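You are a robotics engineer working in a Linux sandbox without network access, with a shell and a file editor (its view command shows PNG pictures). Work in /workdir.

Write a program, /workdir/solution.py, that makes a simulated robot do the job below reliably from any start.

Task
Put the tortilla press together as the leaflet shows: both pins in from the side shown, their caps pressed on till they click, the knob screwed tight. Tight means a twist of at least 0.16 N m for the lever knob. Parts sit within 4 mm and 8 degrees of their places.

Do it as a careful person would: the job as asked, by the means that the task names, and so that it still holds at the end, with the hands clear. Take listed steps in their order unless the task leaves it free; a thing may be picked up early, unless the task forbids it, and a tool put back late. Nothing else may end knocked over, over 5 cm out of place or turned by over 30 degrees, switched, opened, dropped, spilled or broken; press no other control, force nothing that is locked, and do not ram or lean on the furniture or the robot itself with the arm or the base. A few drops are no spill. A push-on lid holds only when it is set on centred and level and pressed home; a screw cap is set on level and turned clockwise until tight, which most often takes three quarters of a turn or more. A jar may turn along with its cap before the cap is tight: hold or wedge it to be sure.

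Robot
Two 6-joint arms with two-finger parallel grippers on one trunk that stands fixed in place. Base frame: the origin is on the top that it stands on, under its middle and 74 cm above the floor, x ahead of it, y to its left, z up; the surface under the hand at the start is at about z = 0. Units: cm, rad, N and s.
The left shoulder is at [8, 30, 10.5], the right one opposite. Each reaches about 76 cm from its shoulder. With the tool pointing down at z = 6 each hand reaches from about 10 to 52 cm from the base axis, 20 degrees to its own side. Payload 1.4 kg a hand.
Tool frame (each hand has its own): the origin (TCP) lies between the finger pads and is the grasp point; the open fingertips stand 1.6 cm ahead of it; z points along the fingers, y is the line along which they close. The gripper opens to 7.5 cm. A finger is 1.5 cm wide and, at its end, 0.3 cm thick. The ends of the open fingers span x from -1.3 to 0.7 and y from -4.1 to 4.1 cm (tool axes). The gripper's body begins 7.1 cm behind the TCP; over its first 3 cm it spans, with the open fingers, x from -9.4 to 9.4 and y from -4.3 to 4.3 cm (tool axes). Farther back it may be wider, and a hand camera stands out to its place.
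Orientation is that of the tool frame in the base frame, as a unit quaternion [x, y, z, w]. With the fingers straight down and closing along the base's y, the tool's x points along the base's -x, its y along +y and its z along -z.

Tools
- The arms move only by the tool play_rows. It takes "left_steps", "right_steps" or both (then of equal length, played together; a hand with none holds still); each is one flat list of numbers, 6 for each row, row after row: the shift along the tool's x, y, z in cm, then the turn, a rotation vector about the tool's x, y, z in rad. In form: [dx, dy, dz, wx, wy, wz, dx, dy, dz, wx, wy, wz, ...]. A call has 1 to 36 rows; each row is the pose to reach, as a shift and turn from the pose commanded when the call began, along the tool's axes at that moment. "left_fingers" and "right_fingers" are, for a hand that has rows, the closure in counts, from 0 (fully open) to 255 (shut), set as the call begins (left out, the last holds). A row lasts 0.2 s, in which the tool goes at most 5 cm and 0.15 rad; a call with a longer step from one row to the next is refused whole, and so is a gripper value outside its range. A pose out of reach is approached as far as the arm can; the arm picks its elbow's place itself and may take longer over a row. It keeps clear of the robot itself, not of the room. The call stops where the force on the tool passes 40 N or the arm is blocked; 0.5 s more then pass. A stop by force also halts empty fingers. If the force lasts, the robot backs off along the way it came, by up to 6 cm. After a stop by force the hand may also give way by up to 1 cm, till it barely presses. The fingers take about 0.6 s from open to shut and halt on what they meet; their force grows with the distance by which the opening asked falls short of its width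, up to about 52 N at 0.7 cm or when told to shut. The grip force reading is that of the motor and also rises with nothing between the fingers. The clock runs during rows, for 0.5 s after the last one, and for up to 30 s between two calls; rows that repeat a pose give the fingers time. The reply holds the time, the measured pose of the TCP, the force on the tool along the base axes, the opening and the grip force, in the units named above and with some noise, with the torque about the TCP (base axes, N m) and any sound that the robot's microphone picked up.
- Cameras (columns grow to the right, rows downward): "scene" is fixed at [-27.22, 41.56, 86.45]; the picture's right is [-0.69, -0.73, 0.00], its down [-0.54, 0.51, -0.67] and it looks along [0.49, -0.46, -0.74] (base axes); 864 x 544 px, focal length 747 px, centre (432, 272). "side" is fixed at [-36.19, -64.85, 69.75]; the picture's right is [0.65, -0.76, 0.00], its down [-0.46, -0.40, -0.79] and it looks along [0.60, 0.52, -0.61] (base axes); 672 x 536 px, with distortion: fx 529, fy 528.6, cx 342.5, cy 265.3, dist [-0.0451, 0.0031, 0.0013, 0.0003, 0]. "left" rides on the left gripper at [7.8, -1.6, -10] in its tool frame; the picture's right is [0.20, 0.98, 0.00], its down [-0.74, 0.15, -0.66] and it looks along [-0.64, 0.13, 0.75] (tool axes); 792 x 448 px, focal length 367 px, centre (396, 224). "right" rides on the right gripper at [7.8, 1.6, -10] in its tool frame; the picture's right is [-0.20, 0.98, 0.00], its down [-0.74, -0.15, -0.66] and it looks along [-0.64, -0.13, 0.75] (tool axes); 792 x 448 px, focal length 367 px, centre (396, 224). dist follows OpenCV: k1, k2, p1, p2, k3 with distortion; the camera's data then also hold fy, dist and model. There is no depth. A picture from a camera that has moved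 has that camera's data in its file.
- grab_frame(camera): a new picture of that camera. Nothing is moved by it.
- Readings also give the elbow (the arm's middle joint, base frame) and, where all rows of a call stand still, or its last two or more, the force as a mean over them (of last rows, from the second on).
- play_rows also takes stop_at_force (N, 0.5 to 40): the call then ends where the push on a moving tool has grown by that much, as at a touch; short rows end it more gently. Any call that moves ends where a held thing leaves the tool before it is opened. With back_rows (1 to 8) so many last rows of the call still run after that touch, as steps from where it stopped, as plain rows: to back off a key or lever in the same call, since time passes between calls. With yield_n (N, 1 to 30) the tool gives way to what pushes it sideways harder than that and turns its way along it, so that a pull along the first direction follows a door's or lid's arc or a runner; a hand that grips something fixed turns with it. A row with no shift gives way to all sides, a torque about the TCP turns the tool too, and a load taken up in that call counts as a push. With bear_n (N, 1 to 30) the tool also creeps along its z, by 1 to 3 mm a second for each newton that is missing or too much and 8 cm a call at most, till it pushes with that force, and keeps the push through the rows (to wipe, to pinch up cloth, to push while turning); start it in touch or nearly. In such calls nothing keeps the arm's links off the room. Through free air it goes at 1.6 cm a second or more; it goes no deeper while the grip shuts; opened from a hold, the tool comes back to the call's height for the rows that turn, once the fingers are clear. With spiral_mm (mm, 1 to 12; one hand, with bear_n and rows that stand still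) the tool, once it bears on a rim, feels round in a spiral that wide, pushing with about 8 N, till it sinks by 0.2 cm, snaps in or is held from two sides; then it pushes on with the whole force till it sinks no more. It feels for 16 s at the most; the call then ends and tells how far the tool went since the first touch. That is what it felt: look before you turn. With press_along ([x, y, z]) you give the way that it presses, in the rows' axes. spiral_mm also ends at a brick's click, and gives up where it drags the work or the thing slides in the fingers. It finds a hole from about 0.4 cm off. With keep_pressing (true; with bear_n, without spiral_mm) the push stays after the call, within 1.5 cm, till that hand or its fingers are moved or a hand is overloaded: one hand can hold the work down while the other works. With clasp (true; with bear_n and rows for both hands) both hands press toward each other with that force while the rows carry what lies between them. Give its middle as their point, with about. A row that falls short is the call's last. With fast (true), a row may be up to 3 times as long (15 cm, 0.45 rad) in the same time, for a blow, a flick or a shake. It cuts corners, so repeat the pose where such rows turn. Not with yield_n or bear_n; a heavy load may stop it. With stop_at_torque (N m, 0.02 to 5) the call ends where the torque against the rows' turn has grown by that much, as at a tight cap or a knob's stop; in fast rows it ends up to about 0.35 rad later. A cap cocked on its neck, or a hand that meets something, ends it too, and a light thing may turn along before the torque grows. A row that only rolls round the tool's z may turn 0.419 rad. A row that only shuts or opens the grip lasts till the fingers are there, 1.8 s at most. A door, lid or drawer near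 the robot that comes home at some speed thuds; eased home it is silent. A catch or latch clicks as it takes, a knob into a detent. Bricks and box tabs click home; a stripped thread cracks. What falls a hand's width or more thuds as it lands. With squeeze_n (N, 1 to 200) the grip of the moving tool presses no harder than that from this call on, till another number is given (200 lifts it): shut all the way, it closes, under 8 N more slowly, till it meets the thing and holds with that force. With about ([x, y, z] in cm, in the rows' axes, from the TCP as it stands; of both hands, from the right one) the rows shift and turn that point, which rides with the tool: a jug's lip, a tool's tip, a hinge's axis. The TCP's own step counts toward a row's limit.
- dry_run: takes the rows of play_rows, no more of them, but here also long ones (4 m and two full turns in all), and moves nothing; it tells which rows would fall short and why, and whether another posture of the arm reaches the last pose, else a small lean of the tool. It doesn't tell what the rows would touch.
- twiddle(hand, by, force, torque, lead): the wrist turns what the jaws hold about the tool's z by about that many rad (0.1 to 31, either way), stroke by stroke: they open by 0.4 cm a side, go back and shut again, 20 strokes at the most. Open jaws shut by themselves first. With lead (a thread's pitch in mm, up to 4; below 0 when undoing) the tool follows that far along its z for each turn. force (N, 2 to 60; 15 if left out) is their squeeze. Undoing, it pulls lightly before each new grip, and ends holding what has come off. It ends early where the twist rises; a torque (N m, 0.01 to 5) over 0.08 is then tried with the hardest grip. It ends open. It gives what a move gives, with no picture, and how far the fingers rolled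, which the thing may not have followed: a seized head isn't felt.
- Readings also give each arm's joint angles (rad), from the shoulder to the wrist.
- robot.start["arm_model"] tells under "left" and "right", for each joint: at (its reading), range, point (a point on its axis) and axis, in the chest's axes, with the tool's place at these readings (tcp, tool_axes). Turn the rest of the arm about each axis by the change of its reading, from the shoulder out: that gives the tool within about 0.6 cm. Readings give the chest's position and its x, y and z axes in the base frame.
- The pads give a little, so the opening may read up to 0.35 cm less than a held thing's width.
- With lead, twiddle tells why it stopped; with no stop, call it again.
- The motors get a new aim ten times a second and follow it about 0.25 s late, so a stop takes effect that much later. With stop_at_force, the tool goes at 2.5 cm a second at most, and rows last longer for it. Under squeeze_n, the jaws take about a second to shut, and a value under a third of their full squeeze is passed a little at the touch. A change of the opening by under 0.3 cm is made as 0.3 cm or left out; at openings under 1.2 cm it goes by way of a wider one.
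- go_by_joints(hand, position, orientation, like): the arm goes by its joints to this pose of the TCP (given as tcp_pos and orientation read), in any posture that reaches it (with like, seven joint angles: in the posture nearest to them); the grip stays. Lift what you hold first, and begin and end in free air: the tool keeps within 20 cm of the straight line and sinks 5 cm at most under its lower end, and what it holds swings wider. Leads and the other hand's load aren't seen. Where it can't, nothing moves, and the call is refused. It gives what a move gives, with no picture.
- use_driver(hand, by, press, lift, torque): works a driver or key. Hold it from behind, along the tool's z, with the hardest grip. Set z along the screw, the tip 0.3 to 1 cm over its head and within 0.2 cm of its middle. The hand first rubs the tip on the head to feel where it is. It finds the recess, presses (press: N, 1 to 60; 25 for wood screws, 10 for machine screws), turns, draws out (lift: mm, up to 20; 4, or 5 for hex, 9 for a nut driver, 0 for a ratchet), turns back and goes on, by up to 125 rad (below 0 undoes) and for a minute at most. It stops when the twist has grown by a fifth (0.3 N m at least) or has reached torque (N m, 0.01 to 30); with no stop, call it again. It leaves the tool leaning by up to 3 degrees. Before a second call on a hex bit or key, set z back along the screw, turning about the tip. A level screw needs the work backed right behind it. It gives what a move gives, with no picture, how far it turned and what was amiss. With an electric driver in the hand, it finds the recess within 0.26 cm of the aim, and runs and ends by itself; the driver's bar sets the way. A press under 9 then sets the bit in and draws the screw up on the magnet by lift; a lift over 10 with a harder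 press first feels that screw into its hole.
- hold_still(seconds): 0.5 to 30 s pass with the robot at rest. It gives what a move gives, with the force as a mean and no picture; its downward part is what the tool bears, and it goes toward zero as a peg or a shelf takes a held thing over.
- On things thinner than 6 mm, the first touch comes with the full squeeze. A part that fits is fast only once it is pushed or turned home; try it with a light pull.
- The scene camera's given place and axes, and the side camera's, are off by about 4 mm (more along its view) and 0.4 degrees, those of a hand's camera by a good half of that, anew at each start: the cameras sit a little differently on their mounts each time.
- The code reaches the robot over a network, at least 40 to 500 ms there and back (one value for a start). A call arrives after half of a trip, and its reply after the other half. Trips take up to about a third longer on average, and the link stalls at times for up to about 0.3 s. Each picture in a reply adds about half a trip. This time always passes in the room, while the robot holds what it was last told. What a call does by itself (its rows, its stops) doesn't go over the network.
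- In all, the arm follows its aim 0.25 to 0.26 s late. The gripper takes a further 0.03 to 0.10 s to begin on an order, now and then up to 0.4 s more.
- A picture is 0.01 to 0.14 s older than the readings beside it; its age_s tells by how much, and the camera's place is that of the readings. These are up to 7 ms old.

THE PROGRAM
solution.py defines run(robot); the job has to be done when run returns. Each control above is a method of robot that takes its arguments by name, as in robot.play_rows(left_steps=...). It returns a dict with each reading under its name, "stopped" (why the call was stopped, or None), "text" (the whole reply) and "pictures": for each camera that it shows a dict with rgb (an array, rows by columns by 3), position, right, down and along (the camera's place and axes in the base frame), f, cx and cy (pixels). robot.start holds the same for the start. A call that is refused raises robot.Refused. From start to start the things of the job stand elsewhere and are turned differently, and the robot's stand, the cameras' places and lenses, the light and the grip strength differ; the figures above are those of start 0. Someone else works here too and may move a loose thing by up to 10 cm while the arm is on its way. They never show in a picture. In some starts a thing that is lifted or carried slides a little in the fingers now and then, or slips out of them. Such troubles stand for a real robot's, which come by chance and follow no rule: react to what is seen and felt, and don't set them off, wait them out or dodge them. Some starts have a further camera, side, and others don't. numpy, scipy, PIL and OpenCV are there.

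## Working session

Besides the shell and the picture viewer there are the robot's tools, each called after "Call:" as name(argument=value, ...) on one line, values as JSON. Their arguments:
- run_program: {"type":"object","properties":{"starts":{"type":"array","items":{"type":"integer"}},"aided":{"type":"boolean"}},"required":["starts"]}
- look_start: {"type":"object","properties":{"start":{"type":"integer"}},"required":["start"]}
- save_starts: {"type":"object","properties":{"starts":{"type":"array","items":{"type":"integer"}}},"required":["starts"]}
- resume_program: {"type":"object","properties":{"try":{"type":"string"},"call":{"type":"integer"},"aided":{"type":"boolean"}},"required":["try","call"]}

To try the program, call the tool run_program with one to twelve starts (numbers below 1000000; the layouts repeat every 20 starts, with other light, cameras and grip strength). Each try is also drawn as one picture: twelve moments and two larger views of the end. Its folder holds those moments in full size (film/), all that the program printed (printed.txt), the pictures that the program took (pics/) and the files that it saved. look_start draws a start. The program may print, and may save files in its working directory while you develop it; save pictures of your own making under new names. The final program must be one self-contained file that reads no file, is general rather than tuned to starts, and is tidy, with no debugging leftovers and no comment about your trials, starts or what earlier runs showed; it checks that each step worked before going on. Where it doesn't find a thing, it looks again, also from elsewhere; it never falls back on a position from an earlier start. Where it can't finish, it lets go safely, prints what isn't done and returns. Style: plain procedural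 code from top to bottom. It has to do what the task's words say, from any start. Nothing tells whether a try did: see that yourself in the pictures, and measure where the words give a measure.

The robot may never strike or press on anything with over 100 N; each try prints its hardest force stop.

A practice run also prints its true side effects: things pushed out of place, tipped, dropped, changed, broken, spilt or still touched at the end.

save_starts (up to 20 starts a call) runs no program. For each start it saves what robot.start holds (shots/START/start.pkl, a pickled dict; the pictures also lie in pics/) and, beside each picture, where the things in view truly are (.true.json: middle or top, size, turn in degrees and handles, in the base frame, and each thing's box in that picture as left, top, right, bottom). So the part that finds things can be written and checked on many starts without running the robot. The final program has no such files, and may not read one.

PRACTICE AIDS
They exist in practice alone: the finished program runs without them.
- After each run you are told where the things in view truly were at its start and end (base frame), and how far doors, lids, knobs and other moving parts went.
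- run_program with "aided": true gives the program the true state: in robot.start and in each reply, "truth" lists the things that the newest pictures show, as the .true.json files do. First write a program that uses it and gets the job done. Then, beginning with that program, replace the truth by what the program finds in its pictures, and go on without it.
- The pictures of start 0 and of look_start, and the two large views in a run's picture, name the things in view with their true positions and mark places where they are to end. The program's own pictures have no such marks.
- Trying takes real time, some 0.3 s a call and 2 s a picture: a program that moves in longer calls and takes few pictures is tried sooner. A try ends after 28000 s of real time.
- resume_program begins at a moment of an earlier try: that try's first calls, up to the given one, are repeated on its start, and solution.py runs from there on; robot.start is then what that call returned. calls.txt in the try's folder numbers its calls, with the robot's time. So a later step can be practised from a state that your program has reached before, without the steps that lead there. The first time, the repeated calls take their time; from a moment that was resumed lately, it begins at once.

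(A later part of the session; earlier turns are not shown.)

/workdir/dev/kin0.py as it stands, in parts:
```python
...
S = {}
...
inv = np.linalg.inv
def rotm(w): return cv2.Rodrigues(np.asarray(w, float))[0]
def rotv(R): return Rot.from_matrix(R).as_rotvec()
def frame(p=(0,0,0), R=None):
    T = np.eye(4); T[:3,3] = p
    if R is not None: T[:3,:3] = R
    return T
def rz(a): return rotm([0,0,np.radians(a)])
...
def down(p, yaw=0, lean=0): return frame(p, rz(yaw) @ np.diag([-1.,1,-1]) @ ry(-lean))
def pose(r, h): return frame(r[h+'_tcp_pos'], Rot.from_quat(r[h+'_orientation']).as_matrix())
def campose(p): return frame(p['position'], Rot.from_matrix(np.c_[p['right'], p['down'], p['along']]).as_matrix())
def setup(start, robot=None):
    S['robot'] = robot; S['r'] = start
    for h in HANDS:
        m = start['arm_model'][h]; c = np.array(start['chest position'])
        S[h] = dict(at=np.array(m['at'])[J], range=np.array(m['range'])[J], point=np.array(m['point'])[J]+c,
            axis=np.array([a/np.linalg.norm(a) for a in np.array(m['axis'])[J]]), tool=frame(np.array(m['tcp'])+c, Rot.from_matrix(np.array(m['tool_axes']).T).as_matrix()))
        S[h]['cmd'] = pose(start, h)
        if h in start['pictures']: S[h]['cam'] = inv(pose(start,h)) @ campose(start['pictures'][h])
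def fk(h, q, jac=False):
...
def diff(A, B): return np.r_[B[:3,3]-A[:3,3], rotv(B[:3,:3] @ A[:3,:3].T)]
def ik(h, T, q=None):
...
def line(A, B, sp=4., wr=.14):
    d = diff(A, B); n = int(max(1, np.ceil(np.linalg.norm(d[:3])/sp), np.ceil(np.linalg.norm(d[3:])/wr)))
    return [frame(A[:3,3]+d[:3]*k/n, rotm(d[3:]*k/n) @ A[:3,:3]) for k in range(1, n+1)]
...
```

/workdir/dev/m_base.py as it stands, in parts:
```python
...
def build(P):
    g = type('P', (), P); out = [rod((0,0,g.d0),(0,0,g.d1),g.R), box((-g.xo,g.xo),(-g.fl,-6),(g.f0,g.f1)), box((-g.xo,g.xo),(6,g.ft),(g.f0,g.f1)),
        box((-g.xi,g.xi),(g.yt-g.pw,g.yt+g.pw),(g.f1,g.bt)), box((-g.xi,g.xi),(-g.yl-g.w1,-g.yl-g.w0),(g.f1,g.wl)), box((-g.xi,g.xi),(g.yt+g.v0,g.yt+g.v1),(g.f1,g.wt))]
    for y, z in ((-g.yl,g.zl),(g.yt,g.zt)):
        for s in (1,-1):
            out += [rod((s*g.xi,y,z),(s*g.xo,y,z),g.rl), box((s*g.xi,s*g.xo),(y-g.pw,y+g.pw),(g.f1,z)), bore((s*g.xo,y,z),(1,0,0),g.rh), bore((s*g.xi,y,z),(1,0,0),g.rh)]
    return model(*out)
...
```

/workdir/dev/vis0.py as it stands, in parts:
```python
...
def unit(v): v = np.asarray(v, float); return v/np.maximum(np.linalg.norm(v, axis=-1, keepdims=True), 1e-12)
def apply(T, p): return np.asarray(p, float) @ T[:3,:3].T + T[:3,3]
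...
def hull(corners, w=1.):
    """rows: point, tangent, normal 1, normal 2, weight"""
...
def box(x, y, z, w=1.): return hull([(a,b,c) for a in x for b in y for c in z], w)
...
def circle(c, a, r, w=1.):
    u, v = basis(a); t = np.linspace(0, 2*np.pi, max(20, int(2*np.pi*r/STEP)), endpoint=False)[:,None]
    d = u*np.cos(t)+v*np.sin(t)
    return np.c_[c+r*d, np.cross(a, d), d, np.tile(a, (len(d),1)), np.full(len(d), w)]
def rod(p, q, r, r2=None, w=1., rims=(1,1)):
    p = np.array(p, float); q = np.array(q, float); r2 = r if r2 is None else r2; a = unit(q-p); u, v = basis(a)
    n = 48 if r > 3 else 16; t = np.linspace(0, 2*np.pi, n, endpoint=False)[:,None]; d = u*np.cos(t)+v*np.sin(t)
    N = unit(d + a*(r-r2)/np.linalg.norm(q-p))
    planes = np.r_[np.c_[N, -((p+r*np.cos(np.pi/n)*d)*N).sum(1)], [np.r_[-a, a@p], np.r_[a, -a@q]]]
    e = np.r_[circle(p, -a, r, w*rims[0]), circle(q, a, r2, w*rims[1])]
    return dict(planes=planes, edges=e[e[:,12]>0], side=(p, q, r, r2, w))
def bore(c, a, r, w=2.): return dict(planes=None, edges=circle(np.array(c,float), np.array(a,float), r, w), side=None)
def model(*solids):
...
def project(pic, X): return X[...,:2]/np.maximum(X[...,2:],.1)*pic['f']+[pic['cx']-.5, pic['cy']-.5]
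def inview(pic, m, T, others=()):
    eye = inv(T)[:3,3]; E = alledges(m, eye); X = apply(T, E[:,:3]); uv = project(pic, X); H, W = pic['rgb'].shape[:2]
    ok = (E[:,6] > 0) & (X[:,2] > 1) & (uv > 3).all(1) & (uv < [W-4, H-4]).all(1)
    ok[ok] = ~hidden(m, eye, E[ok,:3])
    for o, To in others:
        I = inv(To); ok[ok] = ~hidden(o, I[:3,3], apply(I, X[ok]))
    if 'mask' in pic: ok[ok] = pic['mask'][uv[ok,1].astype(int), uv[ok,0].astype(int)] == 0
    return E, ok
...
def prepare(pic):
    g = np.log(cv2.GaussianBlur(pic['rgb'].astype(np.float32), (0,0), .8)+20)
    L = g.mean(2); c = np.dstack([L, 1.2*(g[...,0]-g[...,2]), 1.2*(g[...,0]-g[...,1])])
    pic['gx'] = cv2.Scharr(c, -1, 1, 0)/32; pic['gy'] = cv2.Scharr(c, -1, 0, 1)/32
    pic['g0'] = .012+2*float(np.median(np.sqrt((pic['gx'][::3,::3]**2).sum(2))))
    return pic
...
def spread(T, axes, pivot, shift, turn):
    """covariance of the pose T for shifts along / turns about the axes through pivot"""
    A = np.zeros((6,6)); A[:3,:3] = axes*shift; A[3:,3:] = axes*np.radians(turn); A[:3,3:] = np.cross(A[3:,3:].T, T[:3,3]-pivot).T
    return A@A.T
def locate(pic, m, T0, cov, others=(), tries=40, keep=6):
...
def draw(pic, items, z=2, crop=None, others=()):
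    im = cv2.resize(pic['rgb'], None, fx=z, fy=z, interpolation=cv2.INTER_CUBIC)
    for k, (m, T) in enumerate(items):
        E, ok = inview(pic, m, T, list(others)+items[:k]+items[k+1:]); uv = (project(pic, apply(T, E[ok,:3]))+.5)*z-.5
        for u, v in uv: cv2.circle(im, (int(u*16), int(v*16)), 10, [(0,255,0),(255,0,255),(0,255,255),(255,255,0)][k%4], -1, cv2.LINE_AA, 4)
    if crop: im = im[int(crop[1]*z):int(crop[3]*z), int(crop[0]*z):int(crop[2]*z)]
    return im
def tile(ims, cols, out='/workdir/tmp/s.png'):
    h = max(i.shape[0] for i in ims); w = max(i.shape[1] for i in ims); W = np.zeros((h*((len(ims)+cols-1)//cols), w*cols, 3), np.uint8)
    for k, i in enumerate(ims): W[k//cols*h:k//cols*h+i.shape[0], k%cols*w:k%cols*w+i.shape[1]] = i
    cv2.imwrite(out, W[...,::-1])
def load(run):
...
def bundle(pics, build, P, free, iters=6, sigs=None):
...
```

View /workdir/tmp/s.png

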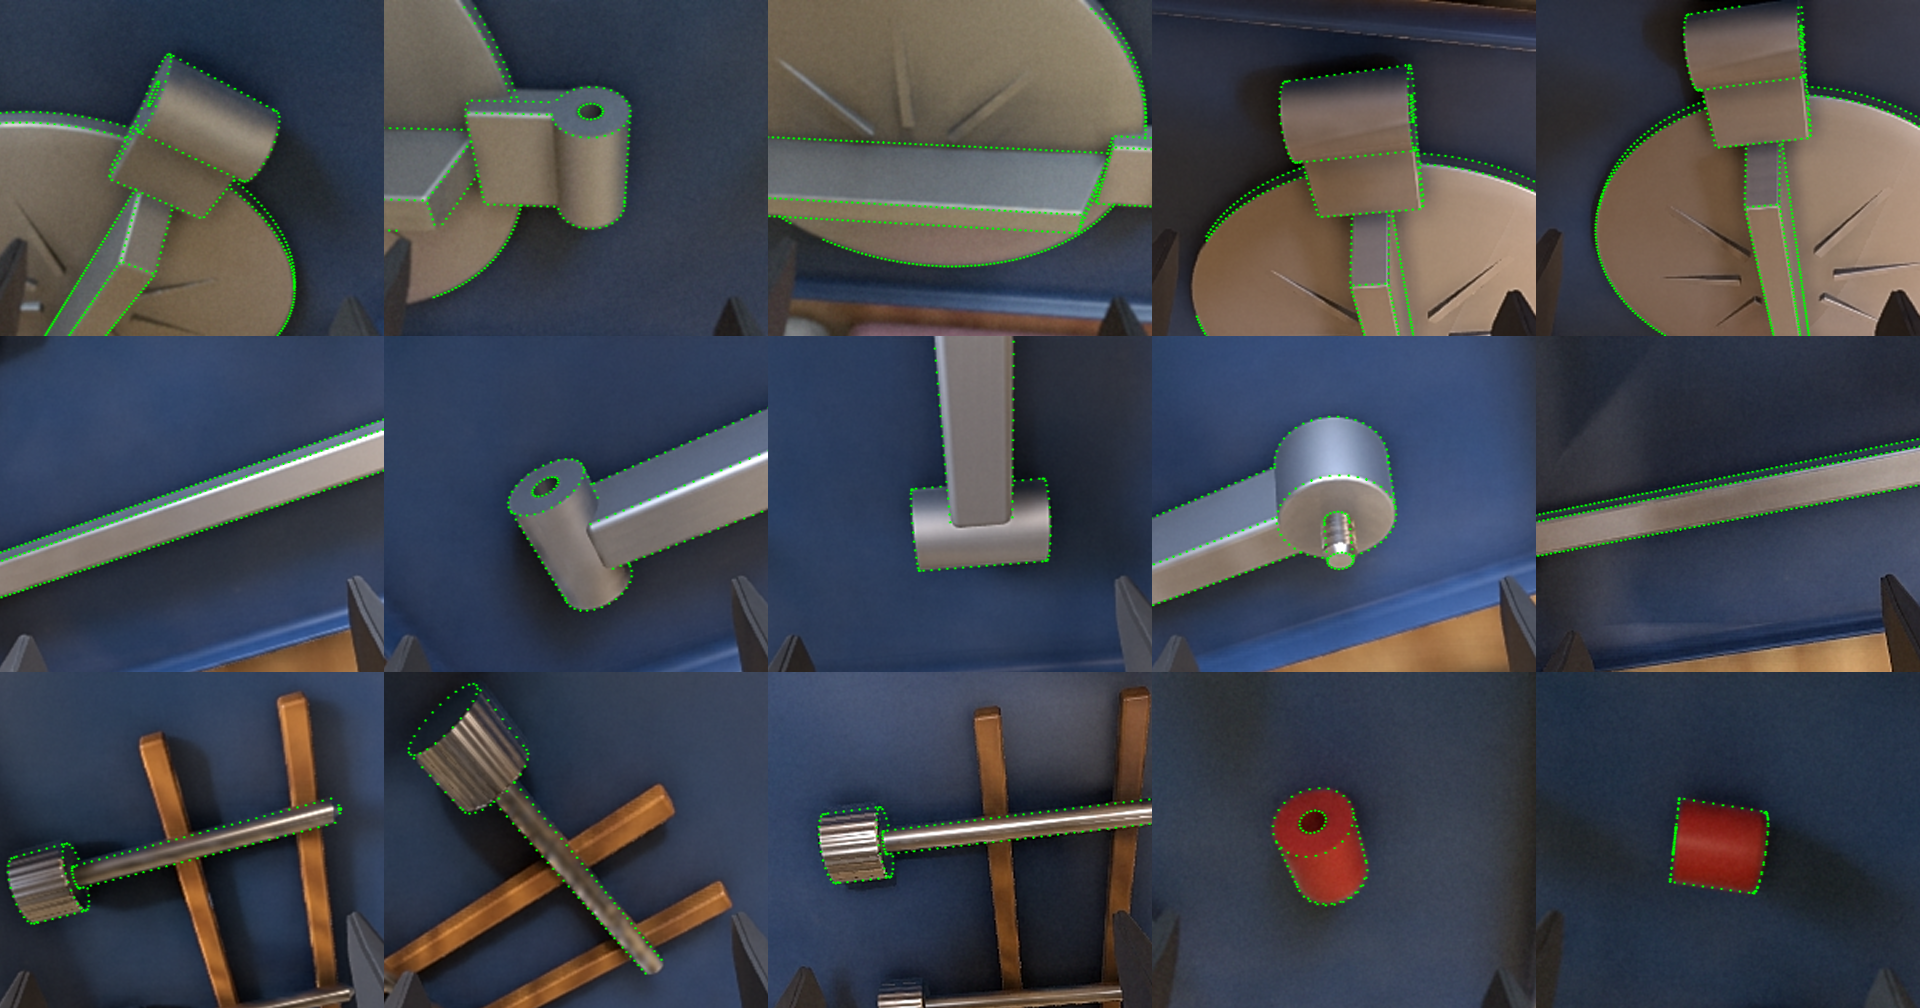

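```bash
cd /workdir && python3 - <<'EOF'
import cv2, numpy as np
def g(f,c,z,gam=.6,step=50):
    im=cv2.imread(f); im=(255*(im/255.)**gam).astype(np.uint8)[c[1]:c[3],c[0]:c[2]]
    im=cv2.resize(im,None,fx=z,fy=z,interpolation=cv2.INTER_CUBIC)
    for x in range(0,800,step):
        if c[0]<=x<c[2]: cv2.putText(im,'|%d'%x,(int((x-c[0])*z)-2,12),0,.4,(0,255,255))
    for y in range(0,450,step):
        if c[1]<y<c[3]: cv2.putText(im,'-%d'%y,(0,int((y-c[1])*z)+4),0,.4,(0,255,255))
    return im
a=g('runs/002_start0/pics/028_right.png',(90,120,720,448),1.6); b=g('runs/002_start0/pics/041_right.png',(240,120,600,448),1.6)
c=g('runs/003_start3/pics/045_right.png',(320,10,450,140),2.6,.8); d=g('runs/003_start3/pics/038_right.png',(440,70,505,103),10,.8)[:338]; e=g('shots/12/pics/000_scene.png',(475,412,520,455),7.6,.8)
W=np.zeros((a.shape[0]+340,a.shape[1]+b.shape[1],3),np.uint8); W[:a.shape[0]]=np.hstack([a,b]); x=0
for i in (c,d,e): W[a.shape[0]:a.shape[0]+i.shape[0],x:x+i.shape[1]]=i; x+=i.shape[1]
cv2.imwrite('tmp/t.png',W)
EOF
```

```text
(no output)
```

View /workdir/tmp/t.png

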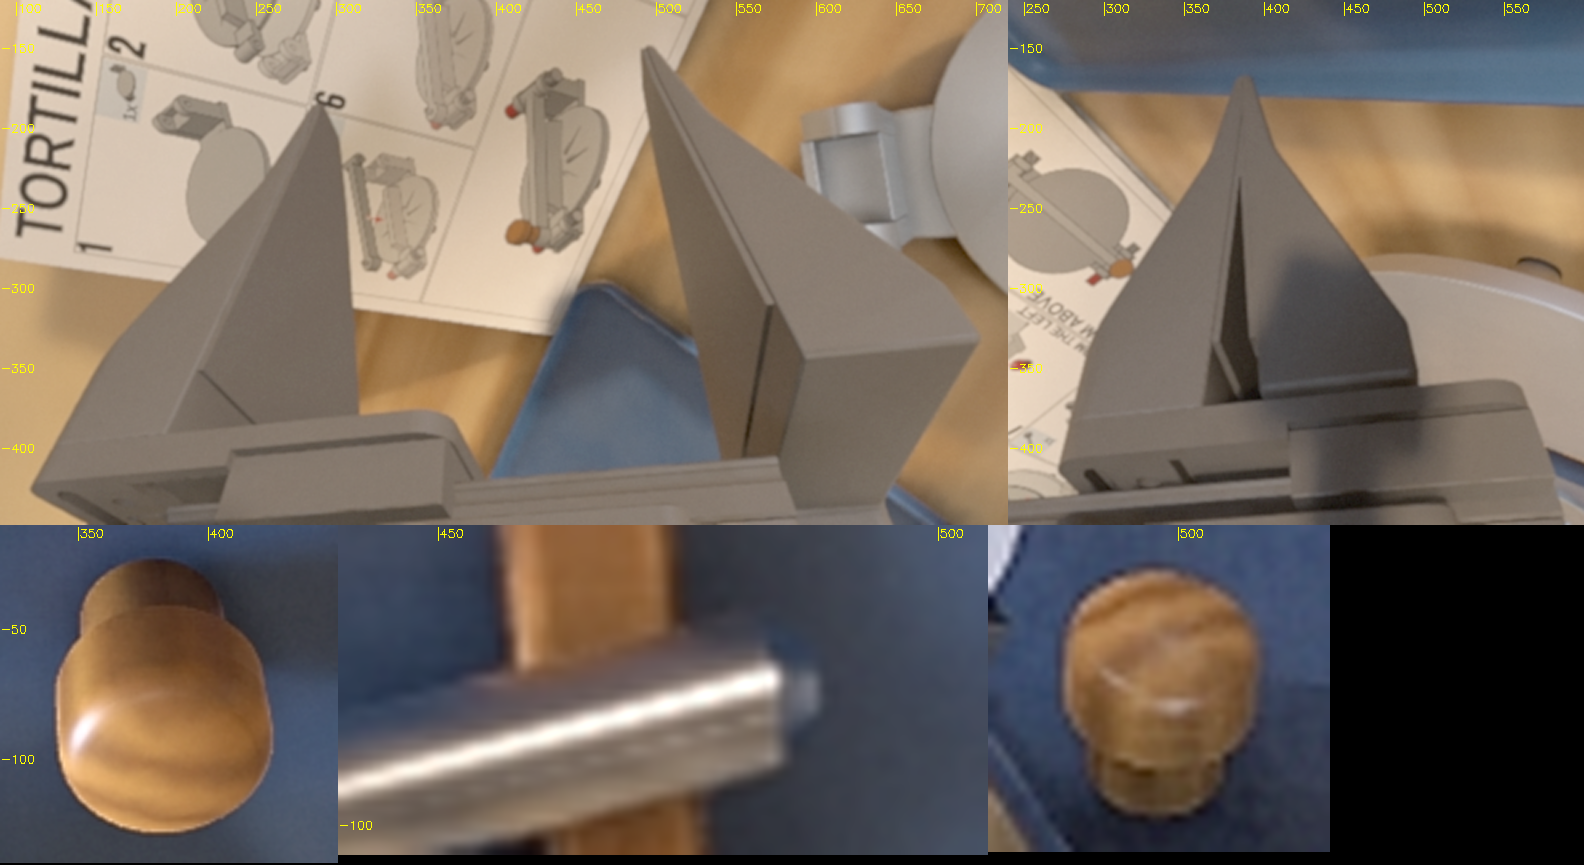

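```bash
cd /workdir/dev && cat > mod0.py <<'EOF'
from vis0 import *
import m_base
BASE = m_base.build(dict(R=8.25,d0=1.52,d1=2.29,xo=2.65,xi=1.65,fl=11.8,ft=12.,f0=1.27,f1=2.09,yl=10.21,zl=3.36,yt=10.455,zt=6.55,rl=1.25,pw=1.11,rh=.33,bt=5.6,w0=1.03,w1=1.48,wl=3.51,v0=.95,v1=1.41,wt=6.7))
PLATE = model(rod((0,0,0),(0,0,.58),8.25,rims=(.3,1)), hull([(s*.58,y,z) for s in (1,-1) for y,z in ((-7.1,.58),(7.1,.58),(-6.2,3.3),(6.2,3.3))]), box((-1.57,1.57),(-10.2,-7),(.55,1.22)), rod((-1.57,-10.2,1.05),(1.57,-10.2,1.05),1.), *[bore((s*1.57,-10.2,1.05),(1,0,0),.33) for s in (1,-1)])
LEVER = model(box((-.7,.7),(-22.15,0),(-.79,.79)), rod((-1.56,0,0),(1.56,0,0),.95), rod((0,-22.15,-.92),(0,-22.15,.84),1.39), rod((0,-22.15,.84),(0,-22.15,1.98),.3), *[bore((s*1.56,0,0),(1,0,0),.33) for s in (1,-1)])
EOF
cat > calib.py <<'EOF'
from mod0 import *
from scipy.optimize import least_squares
obs = {}
for run in ('003_start3','003_start5'):
    start, ps = load(run); tr = {t['name']: t for t in start['truth']}
    f = lambda n, z, y: frame([*tr[n]['centre'][:2],z], rz(tr[n]['yaw']))@frame((0,y,0))
    for m, B in ((BASE, f('press base',0,-.1)), (PLATE, f('upper press plate',.4,1.475)), (LEVER, f('press lever',1.35,11.3))):
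        for p in ps:
            T0 = inv(p['T'])@B; E, ok = inview(p, m, T0); X = apply(T0, E[ok,:3]); uv = project(p, X)
            if ((abs(uv[:,0]-396) < 130) & (uv[:,1] < 200)&(X[:,2]<30)).sum() < 100: continue
            prepare(p); cov = spread(T0, np.eye(3), p['tcp'], .6, 3); T, s, H = locate(p, m, T0, cov, tries=100); del p['maps']
            if s > .55: obs.setdefault((run,p['h']), []).append((p['T'], B, T, H-inv(cov)*.999, ik(p['h'], p['T']@inv(S[p['h']]['cam']))[0]))
pickle.dump(obs, open('../tmp/obs.pkl','wb'))
EOF
cat > calib2.py <<'EOF'
from mod0 import *
from scipy.optimize import least_squares
obs = pickle.load(open('../tmp/obs.pkl','rb'))
for (run,h), O in obs.items():
    setup(pickle.load(open(f"../shots/{run.split('start')[1]}/start.pkl",'rb'))); cam = S[h]['cam']; print(run, h, len(O))
    for name, sd in (('joints', [.04]*6+[.2]*3+[.004]*3+[1e-6]*3), ('tool', [1e-6]*6+[.5]*3+[.06]*3+[1e-6]*3), ('both', [.04]*6+[.5]*3+[.06]*3+[1e-6]*3), ('joints+sag', [.04]*6+[.2]*3+[.004]*3+[.001]*3)):
        sd = np.array(sd)
        def errs(x):
            x = x*sd; out = []
            for C, B, T, H, q in O:
                F, Jm, pt = fk(h, q, True)
                Ct = fk(h, q+x[:6]-np.r_[0,x[12:15],0,0]*Jm[2])@frame(x[6:9], rotm(x[9:12]))@cam
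                P = inv(Ct)@B; c = inv(H)+spread(P, np.eye(3), inv(cam)[:3,3], .1, .4)
                out.append((np.linalg.solve(np.linalg.cholesky(c), diff(P, T)), diff(Ct@inv(cam), B@inv(T)@inv(cam))))
            return out
        r = least_squares(lambda x: np.r_[np.concatenate([e[0] for e in errs(x)]), x], np.zeros(15)); x = r.x*sd; e = np.array([e[1] for e in errs(r.x)])
        print('  ', name, round(r.cost*2/len(O),1), 'dq', np.degrees(x[:6]).round(1), 't', x[6:9].round(2), np.degrees(x[9:12]).round(1), (x[12:]*1000).round(2), 'med', np.median(abs(e[:,:3]),0).round(2), np.degrees(np.median(abs(e[:,3:]),0)).round(2))
EOF
export OMP_NUM_THREADS=1; python3 calib.py; python3 calib2.py
cat > hand.py <<'EOF'
from mod0 import *
ims=[]
for n,h,c in ((15,'left','scene'),(3,'right','scene'),(4,'right','scene'),(12,'right','scene'),(11,'right','scene')):
    s = pickle.load(open(f'../shots/{n}/start.pkl','rb')); setup(s); p = s['pictures'][c]; T = inv(campose(p))@pose(s,h)
    z=2.2; im = cv2.resize((255*(p['rgb']/255)**.55).astype(np.uint8),None,fx=z,fy=z,interpolation=cv2.INTER_CUBIC)
    P = lambda *x: tuple(((project(p, apply(T, x))+.5)*z).astype(int).tolist())
    cv2.line(im,P(0,0,1.6),P(0,0,-7.1),(0,255,0)); cv2.line(im,P(0,-4,1.6),P(0,4,1.6),(0,255,0)); cv2.line(im,P(-4.4,0,-7),P(-4.4,0,-24),(255,0,0)); cv2.circle(im,P(*S[h]['cam'][:3,3]),3,(0,255,255))
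    cv2.polylines(im,[np.array([P(9.4,4.3,-7.1),P(9.4,-4.3,-7.1),P(-9.4,-4.3,-7.1),P(-9.4,4.3,-7.1)])],True,(255,255,0))
    u,v=P(0,0,-10); ims.append(im[max(v-230,0):v+230,max(u-190,0):u+190])
tile(ims,5)
print(S['left']['cam'], S['right']['cam'])
EOF
python3 hand.py
```

```text
003_start3 right 15
   joints 4.2 dq [-0.2  0.1  0.9  0.  -0.4 -0.6] t [-0.    0.01 -0.12] [ 0.1  0.1 -0. ] [ 0. -0.  0.] med [0.06 0.06 0.09] [0.21 0.18 0.19]
   tool 14.1 dq [-0.  0.  0.  0. -0. -0.] t [0.37 0.17 0.22] [-0.6  0.6 -0.3] [0. 0. 0.] med [0.09 0.21 0.1 ] [0.34 0.34 0.19]
   both 4.1 dq [-0.2  0.1  0.9 -0.  -0.5 -0.2] t [-0.   -0.02 -0.14] [ 0.1  0.2 -0.4] [ 0. -0.  0.] med [0.06 0.06 0.09] [0.2  0.15 0.21]
   joints+sag 3.7 dq [-0.2 -0.1  1.4  0.2 -0.4 -0.6] t [ 0.04  0.01 -0.05] [ 0.   0.1 -0. ] [ 0.08 -0.48  0.89] med [0.06 0.05 0.1 ] [0.16 0.1  0.19]
003_start3 left 8
   joints 9.7 dq [ 0.4 -0.5  0.4 -0.6 -1.1 -2.6] t [-0.07  0.2   0.07] [-0.2  0.   0. ] [0. 0. 0.] med [0.12 0.16 0.16] [0.38 0.51 0.17]
   tool 32.2 dq [ 0.  0. -0. -0. -0. -0.] t [-0.12  0.07 -0.01] [ 0.5 -0.4  2.8] [ 0. -0.  0.] med [0.22 0.33 0.12] [0.65 0.57 0.37]
   both 9.3 dq [ 0.3 -0.5  0.4 -0.5 -1.2 -1.2] t [-0.06  0.33  0.12] [-0.4  0.   1.4] [0. 0. 0.] med [0.11 0.16 0.17] [0.41 0.43 0.19]
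   joints+sag 8.0 dq [ 0.3 -2.3  0.7 -0.7 -1.2 -2.6] t [-0.08  0.21  0.12] [-0.3  0.1  0. ] [ 0.89 -0.08  0.15] med [0.1  0.16 0.08] [0.25 0.29 0.16]
003_start5 right 13
   joints 17.9 dq [ 1.5 -0.3  0.3 -2.4  2.  -3.4] t [ 0.19  0.31 -0.66] [ 0.5  0.4 -0.1] [0. 0. 0.] med [0.14 0.13 0.05] [0.19 0.41 0.18]
   tool 74.2 dq [ 0. -0. -0. -0.  0. -0.] t [-0.43 -0.33 -0.58] [ 2.8  0.7 -5.2] [-0. -0.  0.] med [0.21 0.46 0.14] [1.54 0.92 0.27]
   both 15.7 dq [ 1.4 -0.2  0.5 -2.6  1.7 -1. ] t [ 0.18  0.11 -0.79] [ 0.8  0.7 -2.6] [0. 0. 0.] med [0.14 0.19 0.06] [0.22 0.38 0.17]
   joints+sag 15.0 dq [ 1.4 -1.2 -0.1 -2.3  1.9 -3.5] t [ 0.19  0.38 -0.46] [ 0.3  0.5 -0.1] [0.35 0.2  1.38] med [0.17 0.14 0.06] [0.17 0.43 0.16]
003_start5 left 8
   joints 9.5 dq [-0.4 -1.7  2.6 -2.6 -1.8  1.1] t [-0.49  0.02  0.26] [ 0.1  0.1 -0. ] [0. 0. 0.] med [0.05 0.09 0.14] [0.27 0.23 0.18]
   tool 39.0 dq [ 0. -0. -0. -0. -0.  0.] t [-0.39 -0.18  0.28] [ 1.5 -0.  -1.6] [-0. -0. -0.] med [0.18 0.15 0.09] [1.8  0.61 0.46]
   both 8.5 dq [-0.3 -1.8  2.5 -2.4 -1.7  0.4] t [-0.48 -0.02  0.35] [ 0.2  0.1 -0.7] [0. 0. 0.] med [0.05 0.1  0.14] [0.25 0.18 0.17]
   joints+sag 7.5 dq [-0.3 -3.7  2.  -2.7 -1.8  1.1] t [-0.52  0.03  0.31] [ 0.1  0.1 -0. ] [ 0.82  0.55 -0.09] med [0.03 0.09 0.12] [0.2  0.22 0.17]
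[[  0.204  -0.738  -0.643   7.715]
 [  0.979   0.153   0.135  -1.631]
 [ -0.001  -0.657   0.754 -10.117]
 [  0.      0.      0.      1.   ]] [[ -0.202  -0.738  -0.644   7.646]
 [  0.979  -0.154  -0.131   1.641]
 [ -0.002  -0.658   0.753 -10.189]
 [  0.      0.      0.      1.   ]]
```

View /workdir/tmp/s.png

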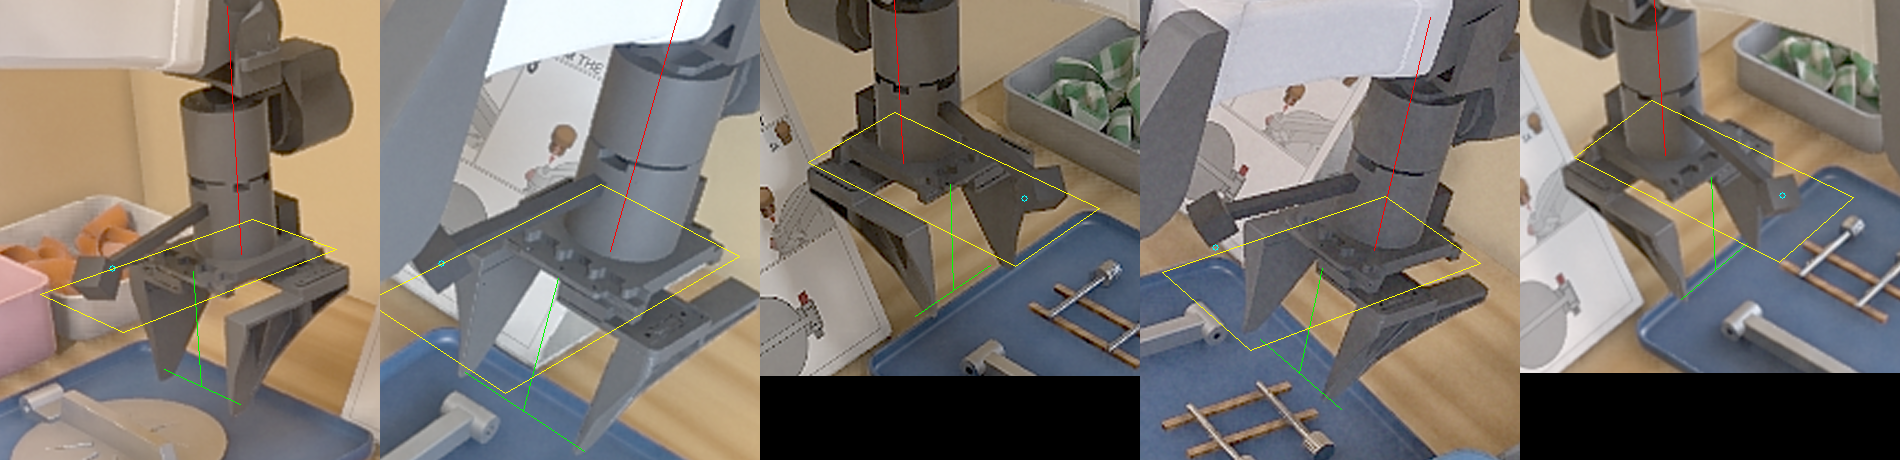

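```bash
cd /workdir/dev && cat > m_fing.py <<'EOF'
from mod0 import *
s = pickle.load(open('../shots/0/start.pkl','rb')); setup(s); C = S['right']['cam']
def ray(u): return unit(C[:3,:3]@[(u[0]-396)/367,(u[1]-224)/367,1])
for a,b,sg in (((527,187),(407,212),1),((678,295),(490,320),1),((702,332),(496,360),1),((495,149),(390,168),1),((593,344),(397,365),1),((570,310),(390,335),1),((268,222),(366,218),-1),((155,345),(298,323),-1),((110,425),(272,412),-1),((214,352),(368,333),-1),((375,377),(560,358),-1)):
    o1 = C[:3,3]-[0,3.75*sg,0]; o2 = C[:3,3]; t = np.linalg.lstsq(np.c_[ray(a),-ray(b)], o2-o1)[0]; print(a, o1+t[0]*ray(a), o2+t[1]*ray(b))
for a,sg in (((492,175),1),((541,407),1),((301,205),-1),((314,377),-1),((491,151),1),((291,185),-1)):
    r = ray(a); print(a, C[:3,3]+r*(3.75*sg-C[1,3])/r[1])
for h in HANDS:
    cs=[]; ims=[]
    for n in range(20):
        s = pickle.load(open(f'../shots/{n}/start.pkl','rb')); setup(s); cs.append(np.r_[S[h]['cam'][:3,3], np.degrees(rotv(S[h]['cam'][:3,:3]))])
        im = s['pictures'][h]['rgb']; ims.append(cv2.resize(np.vstack([im[170:215,275:305], im[135:180,480:510]]),None,fx=3,fy=3))
    print(h, np.mean(cs,0), np.std(cs,0))
tile(ims,20)
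EOF
python3 m_fing.py
```

```text
(527, 187) [ 0.672  0.566 -1.003] [ 0.537  0.574 -1.111]
(678, 295) [ 0.863  2.342 -5.524] [ 0.83   2.343 -5.575]
(702, 332) [ 0.893  2.282 -6.384] [ 0.837  2.286 -6.489]
(495, 149) [0.833 0.053 1.204] [0.823 0.053 1.198]
(593, 344) [ 1.     0.337 -6.455] [ 0.994  0.337 -6.466]
(570, 310) [ 1.036  0.181 -5.693] [ 0.991  0.182 -5.763]
(268, 222) [ 0.072 -0.998  0.184] [-0.257 -1.048 -0.094]
(155, 345) [ 1.017 -2.003 -5.303] [ 1.078 -2.006 -5.221]
(110, 425) [ 0.787 -2.286 -7.044] [ 0.775 -2.286 -7.073]
(214, 352) [ 0.914 -0.334 -5.626] [ 0.926 -0.334 -5.607]
(375, 377) [ 0.577  3.528 -6.456] [ 0.581  3.528 -6.448]
(492, 175) [-0.606  3.75   1.723]
(541, 407) [-4.613  3.75  -5.298]
(301, 205) [-0.149 -3.75   1.227]
(314, 377) [-4.093 -3.75  -3.84 ]
(491, 151) [0.464 3.75  1.716]
(291, 185) [ 0.85  -3.75   1.195]
left [  7.81   -1.613 -10.114 -34.347 -27.954  74.695] [0.061 0.062 0.016 0.072 0.073 0.048]
right [  7.8     1.651 -10.171 -29.482 -36.27   96.812] [0.101 0.099 0.025 0.086 0.067 0.053]
```

View /workdir/tmp/s.png

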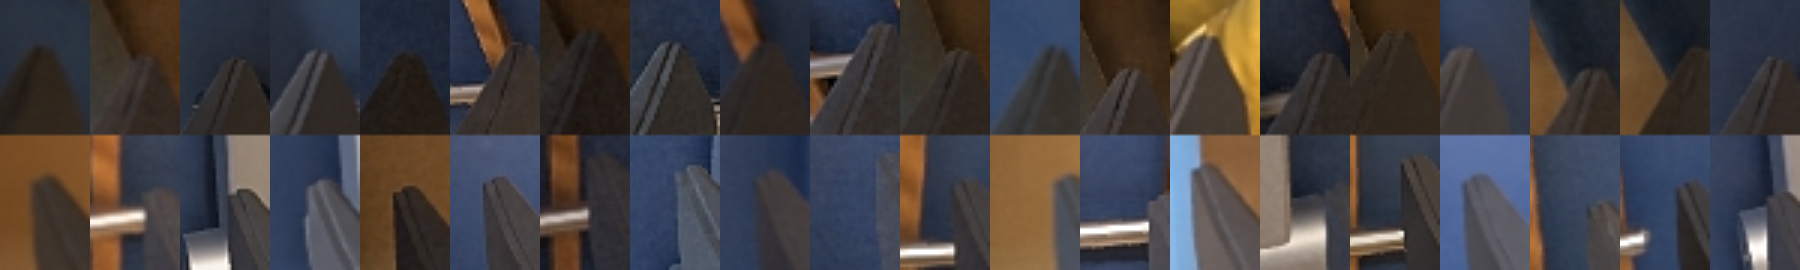

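```bash
cd /workdir/dev && cat > m_fing.py <<'EOF'
from mod0 import *
def fing(P, gap=7.5):
    g = type('P', (), P); out=[]
    for s in (1,-1):
        L = [(g.z0,g.a0,g.b0,0,g.o0),(g.z1,g.a1,g.b1,0,g.o1),(g.z2,g.a2,g.b2,g.i2,g.o2)]
        for k in range(2): out.append(hull([(x, s*(gap/2+y), z) for z,a,b,i,o in L[k:k+2] for x in (a,b) for y in (i,o)]))
    return model(*out)
P = dict(z0=1.6,a0=-.6,b0=.55,o0=.2,z1=-1.,a1=-2.2,b1=.65,o1=.58,z2=-5.5,a2=-4.9,b2=.9,i2=.25,o2=2.25)
pics=[]; m = fing(P)
for n in range(20):
    s = pickle.load(open(f'../shots/{n}/start.pkl','rb')); setup(s)
    for h in HANDS:
        p = prepare(s['pictures'][h]); p['mask']=np.zeros((448,792),np.uint8); p['mask'][365:]=1; p['T0'] = inv(S[h]['cam']); cov = spread(p['T0'], np.eye(3), np.zeros(3), .2, .25); p['info']=inv(cov)
        p['fit'],_,_ = locate(p, m, p['T0'], cov, tries=20, keep=3); del p['maps']; pics.append(p)
bundle(pics, fing, P, [k for k in P if k not in ('z0','z2')], 6); m = fing(P)
d = np.array([np.r_[diff(inv(p['T0']), inv(p['fit']))] for p in pics]); d[:,3:]*=57.3; print(d[::2].mean(0), d[1::2].mean(0), d.std(0))
ims=[draw(pics[i], [(m,pics[i]['fit'])], 1.1, (120,130,690,380)) for i in (6,7)]
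def knob(P):
    g = type('P', (), P)
    return model(rod((0,0,0),(0,0,g.z1),g.r0,rims=(1,0)), rod((0,0,g.z1),(0,0,g.z2),g.r1,1.8,rims=(1,0)), rod((0,0,g.z2),(0,0,g.z3),1.8,rims=(.5,.1)), rod((0,0,g.z3),(0,0,g.z4),1.8,g.r4,rims=(0,.5)), rod((0,0,g.z4),(0,0,3.8),g.r4,.5,rims=(0,0)))
P = dict(z1=1.1,z2=1.9,z3=3.1,z4=3.55,r0=1.25,r1=1.25,r4=1.45); pics=[]; m=knob(P)
for run in ('003_start3','003_start5'):
    start, ps = load(run); B = frame([*[t for t in start['truth'] if t['name']=='lever knob'][0]['centre'][:2], .4])
    for p in ps:
        p['T0'] = inv(p['T'])@B; E, ok = inview(p, m, p['T0'])
        if ok.sum()<100 or p['T0'][2,3]>22: continue
        prepare(p); cov = spread(p['T0'], np.eye(3), p['tcp'], .4, 2); p['info'] = inv(cov); p['fit'], s, _ = locate(p, m, p['T0'], cov); pics.append(p)
for n in (2,3,8,9,12,17,13):
    import json
    s = pickle.load(open(f'../shots/{n}/start.pkl','rb')); p = prepare(s['pictures']['scene']); B = frame([*[t for t in json.load(open(f'../shots/{n}/pics/000_scene.true.json'))['things'] if t['name']=='lever knob'][0]['centre'][:2], .4])
    p['T0'] = inv(campose(p))@B; cov = spread(p['T0'], np.eye(3), np.zeros(3), .4, .4); p['info'] = inv(cov); p['fit'], s, _ = locate(p, m, p['T0'], cov); pics.append(p)
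bundle(pics, knob, P, list(P), 6, sigs=[2.5,2,1.5,1.5,1.2,1.2]); m=knob(P)
for p in pics[:2]:
    u,v = project(p, p['fit'][:3,3]).astype(int); ims.append(draw(p, [(m,p['fit'])], 2, (max(u-60,0),max(v-30,0),u+60,v+105)))
ims=[cv2.copyMakeBorder(i,0,280-i.shape[0],0,0,0) for i in ims]
tile([np.hstack(ims)],1)
EOF
export OMP_NUM_THREADS=1; python3 m_fing.py | grep -v ^sd
cat > reach.py <<'EOF'
from mod0 import *
setup(pickle.load(open('../shots/0/start.pkl','rb')))
def mg(h,T):
    q,m = ik(h,T); return min(m, q[2]-.7)
def hand(p, yaw, lean, roll, g=(0,0,1.)): return frame(p, rz(yaw)@rx(roll))@down((0,0,0),0,lean)@frame(-np.array(g))
print('pin pick: rows lean 0,15; cols roll -20,0,20 (x yaw off 0,-8)')
for p,y in (((35.3,-49.8,1.3),90),((40,-44.3,1.3),90),((46.2,-37,1.3),93),((45.7,-28.7,1.3),90)):
    print(p, [[round(mg('right',hand(p,y+o,l,r)),2).item() for o in (0,-8) for r in (-20,0,20)] for l in (0,15)])
print('cap pick lean 0,20,30,40; roll -15,0')
for p in ((19.2,12,1.3),(19.2,18.5,1.3),(24.2,23.5,1.3),(24.2,28.5,1.3),(24.2,33.5,1.3),(24.2,38.5,1.3)):
    print(p, [[round(float(mg('left',hand(p,-90,l,r))),2) for r in (-15,0)] for l in (0,20,30,40)])
for xc in (24,28,32):
  for yc in (-11,0,10):
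    f=lambda h,T: round(float(mg(h,T)),2)
    print(xc,yc,'plate',f('left',hand((xc-.5,yc,9),0,0,0)),'pinlo',[f('right',hand((xc-10.2,yc-d,3.4),90,15,0)) for d in (11,3.4)],'pinhi',[f('right',hand((xc+10.5,yc-3.4,6.6),90,15,r)) for r in (0,-15,-30)],
      'push',[f('right',hand((xc+x,yc-4,z),90,45,0)) for x,z in ((-10.2,3.4),(10.5,6.6))],'cap',[f('left',hand((xc+x,yc+3.6,z),-90,35,0)) for x,z in ((-10.2,3.4),(10.5,6.6))],'lever',f('right',hand((xc-1.5,yc,9.5),0,0,0)),'knob',[f('right',hand((xc-11.7,yc,12),y,0,0)) for y in (0,60,120)])
EOF
python3 reach.py
```

```text
score [0.63 0.61 0.66 0.58 0.6  0.65 0.56 0.64 0.63 0.59 0.67 0.62 0.67 0.53 0.65 0.62 0.65 0.6  0.62 0.62 0.66 0.61 0.64 0.64 0.71 0.65 0.69 0.64 0.62 0.58 0.69 0.63 0.69 0.64 0.62 0.64 0.64 0.62 0.62
 0.62]
z0=1.600, a0=-0.494, b0=0.609, o0=0.309, z1=-1.226, a1=-2.592, b1=0.793, o1=0.648, z2=-5.500, a2=-6.260, b2=0.824, i2=0.255, o2=2.358
[-0.021  0.057  0.118  0.202  0.021 -0.076] [ 0.019 -0.074  0.134 -0.209  0.025  0.036] [0.181 0.167 0.238 0.262 0.122 0.137]
score [0.65 0.66 0.69 0.66 0.68 0.74 0.7  0.67 0.64]
z1=1.213, z2=1.732, z3=3.132, z4=3.333, r0=1.300, r1=1.279, r4=1.728
pin pick: rows lean 0,15; cols roll -20,0,20 (x yaw off 0,-8)
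(35.3, -49.8, 1.3) [[-0.07, 0.0, 0.1, 0.1, 0.15, 0.15], [-0.26, -0.13, -0.01, -0.08, 0.01, -0.01]]
(40, -44.3, 1.3) [[0.17, 0.21, 0.1, 0.33, 0.35, 0.06], [-0.0, 0.07, -0.05, 0.17, 0.21, -0.04]]
(46.2, -37, 1.3) [[0.36, 0.37, -0.1, 0.51, 0.46, -0.13], [0.22, 0.25, -0.23, 0.38, 0.39, -0.2]]
(45.7, -28.7, 1.3) [[0.65, 0.47, -0.1, 0.8, 0.46, -0.11], [0.52, 0.47, -0.1, 0.68, 0.51, -0.05]]
cap pick lean 0,20,30,40; roll -15,0
(19.2, 12, 1.3) [[0.48, 0.64], [0.7, 0.6], [0.65, 0.49], [0.54, 0.37]]
(19.2, 18.5, 1.3) [[0.47, 0.62], [0.57, 0.49], [0.59, 0.42], [0.53, 0.37]]
(24.2, 23.5, 1.3) [[0.43, 0.63], [0.46, 0.59], [0.46, 0.57], [0.41, 0.38]]
(24.2, 28.5, 1.3) [[0.42, 0.61], [0.39, 0.47], [0.32, 0.27], [0.16, 0.05]]
(24.2, 33.5, 1.3) [[0.41, 0.54], [0.26, 0.18], [0.11, -0.01], [-0.04, -0.2]]
(24.2, 38.5, 1.3) [[0.32, 0.27], [0.07, -0.06], [-0.06, -0.22], [-0.18, -0.38]]
24 -11 plate -0.05 pinlo [0.44, 0.58] pinhi [0.51, 0.8, 0.73] push [0.27, 0.7] cap [0.92, 0.81] lever 0.3 knob [0.18, 0.19, 0.19]
24 0 plate 0.24 pinlo [0.66, 0.79] pinhi [0.49, 0.78, 1.03] push [0.38, 0.88] cap [0.56, 0.82] lever 0.23 knob [0.18, 0.16, 0.16]
24 10 plate 0.31 pinlo [0.79, 0.73] pinhi [0.32, 0.65, 0.91] push [0.68, 0.99] cap [0.37, 0.67] lever 0.0 knob [0.02, -0.11, -0.08]
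28 -11 plate -9.0 pinlo [0.51, 0.65] pinhi [0.46, 0.79, 0.84] push [0.35, 0.65] cap [0.98, 0.62] lever 0.29 knob [0.19, 0.2, 0.19]
28 0 plate 0.2 pinlo [0.73, 0.77] pinhi [0.42, 0.75, 1.07] push [0.46, 0.86] cap [0.63, 0.75] lever 0.19 knob [0.17, 0.14, 0.16]
28 10 plate 0.3 pinlo [0.77, 0.71] pinhi [0.02, 0.49, 0.8] push [0.74, 0.89] cap [0.45, 0.62] lever -0.18 knob [-0.02, -0.18, -0.11]
32 -11 plate -9.0 pinlo [0.57, 0.69] pinhi [0.39, 0.76, 0.92] push [0.46, 0.59] cap [1.06, 0.38] lever 0.26 knob [0.2, 0.2, 0.2]
32 0 plate 0.13 pinlo [0.73, 0.75] pinhi [0.32, 0.7, 1.05] push [0.55, 0.82] cap [0.71, 0.66] lever 0.13 knob [0.15, 0.11, 0.14]
32 10 plate 0.26 pinlo [0.74, 0.67] pinhi [-9.0, 0.27, 0.67] push [0.82, 0.69] cap [0.55, 0.56] lever -9.0 knob [-0.08, -9.0, -0.17]
```

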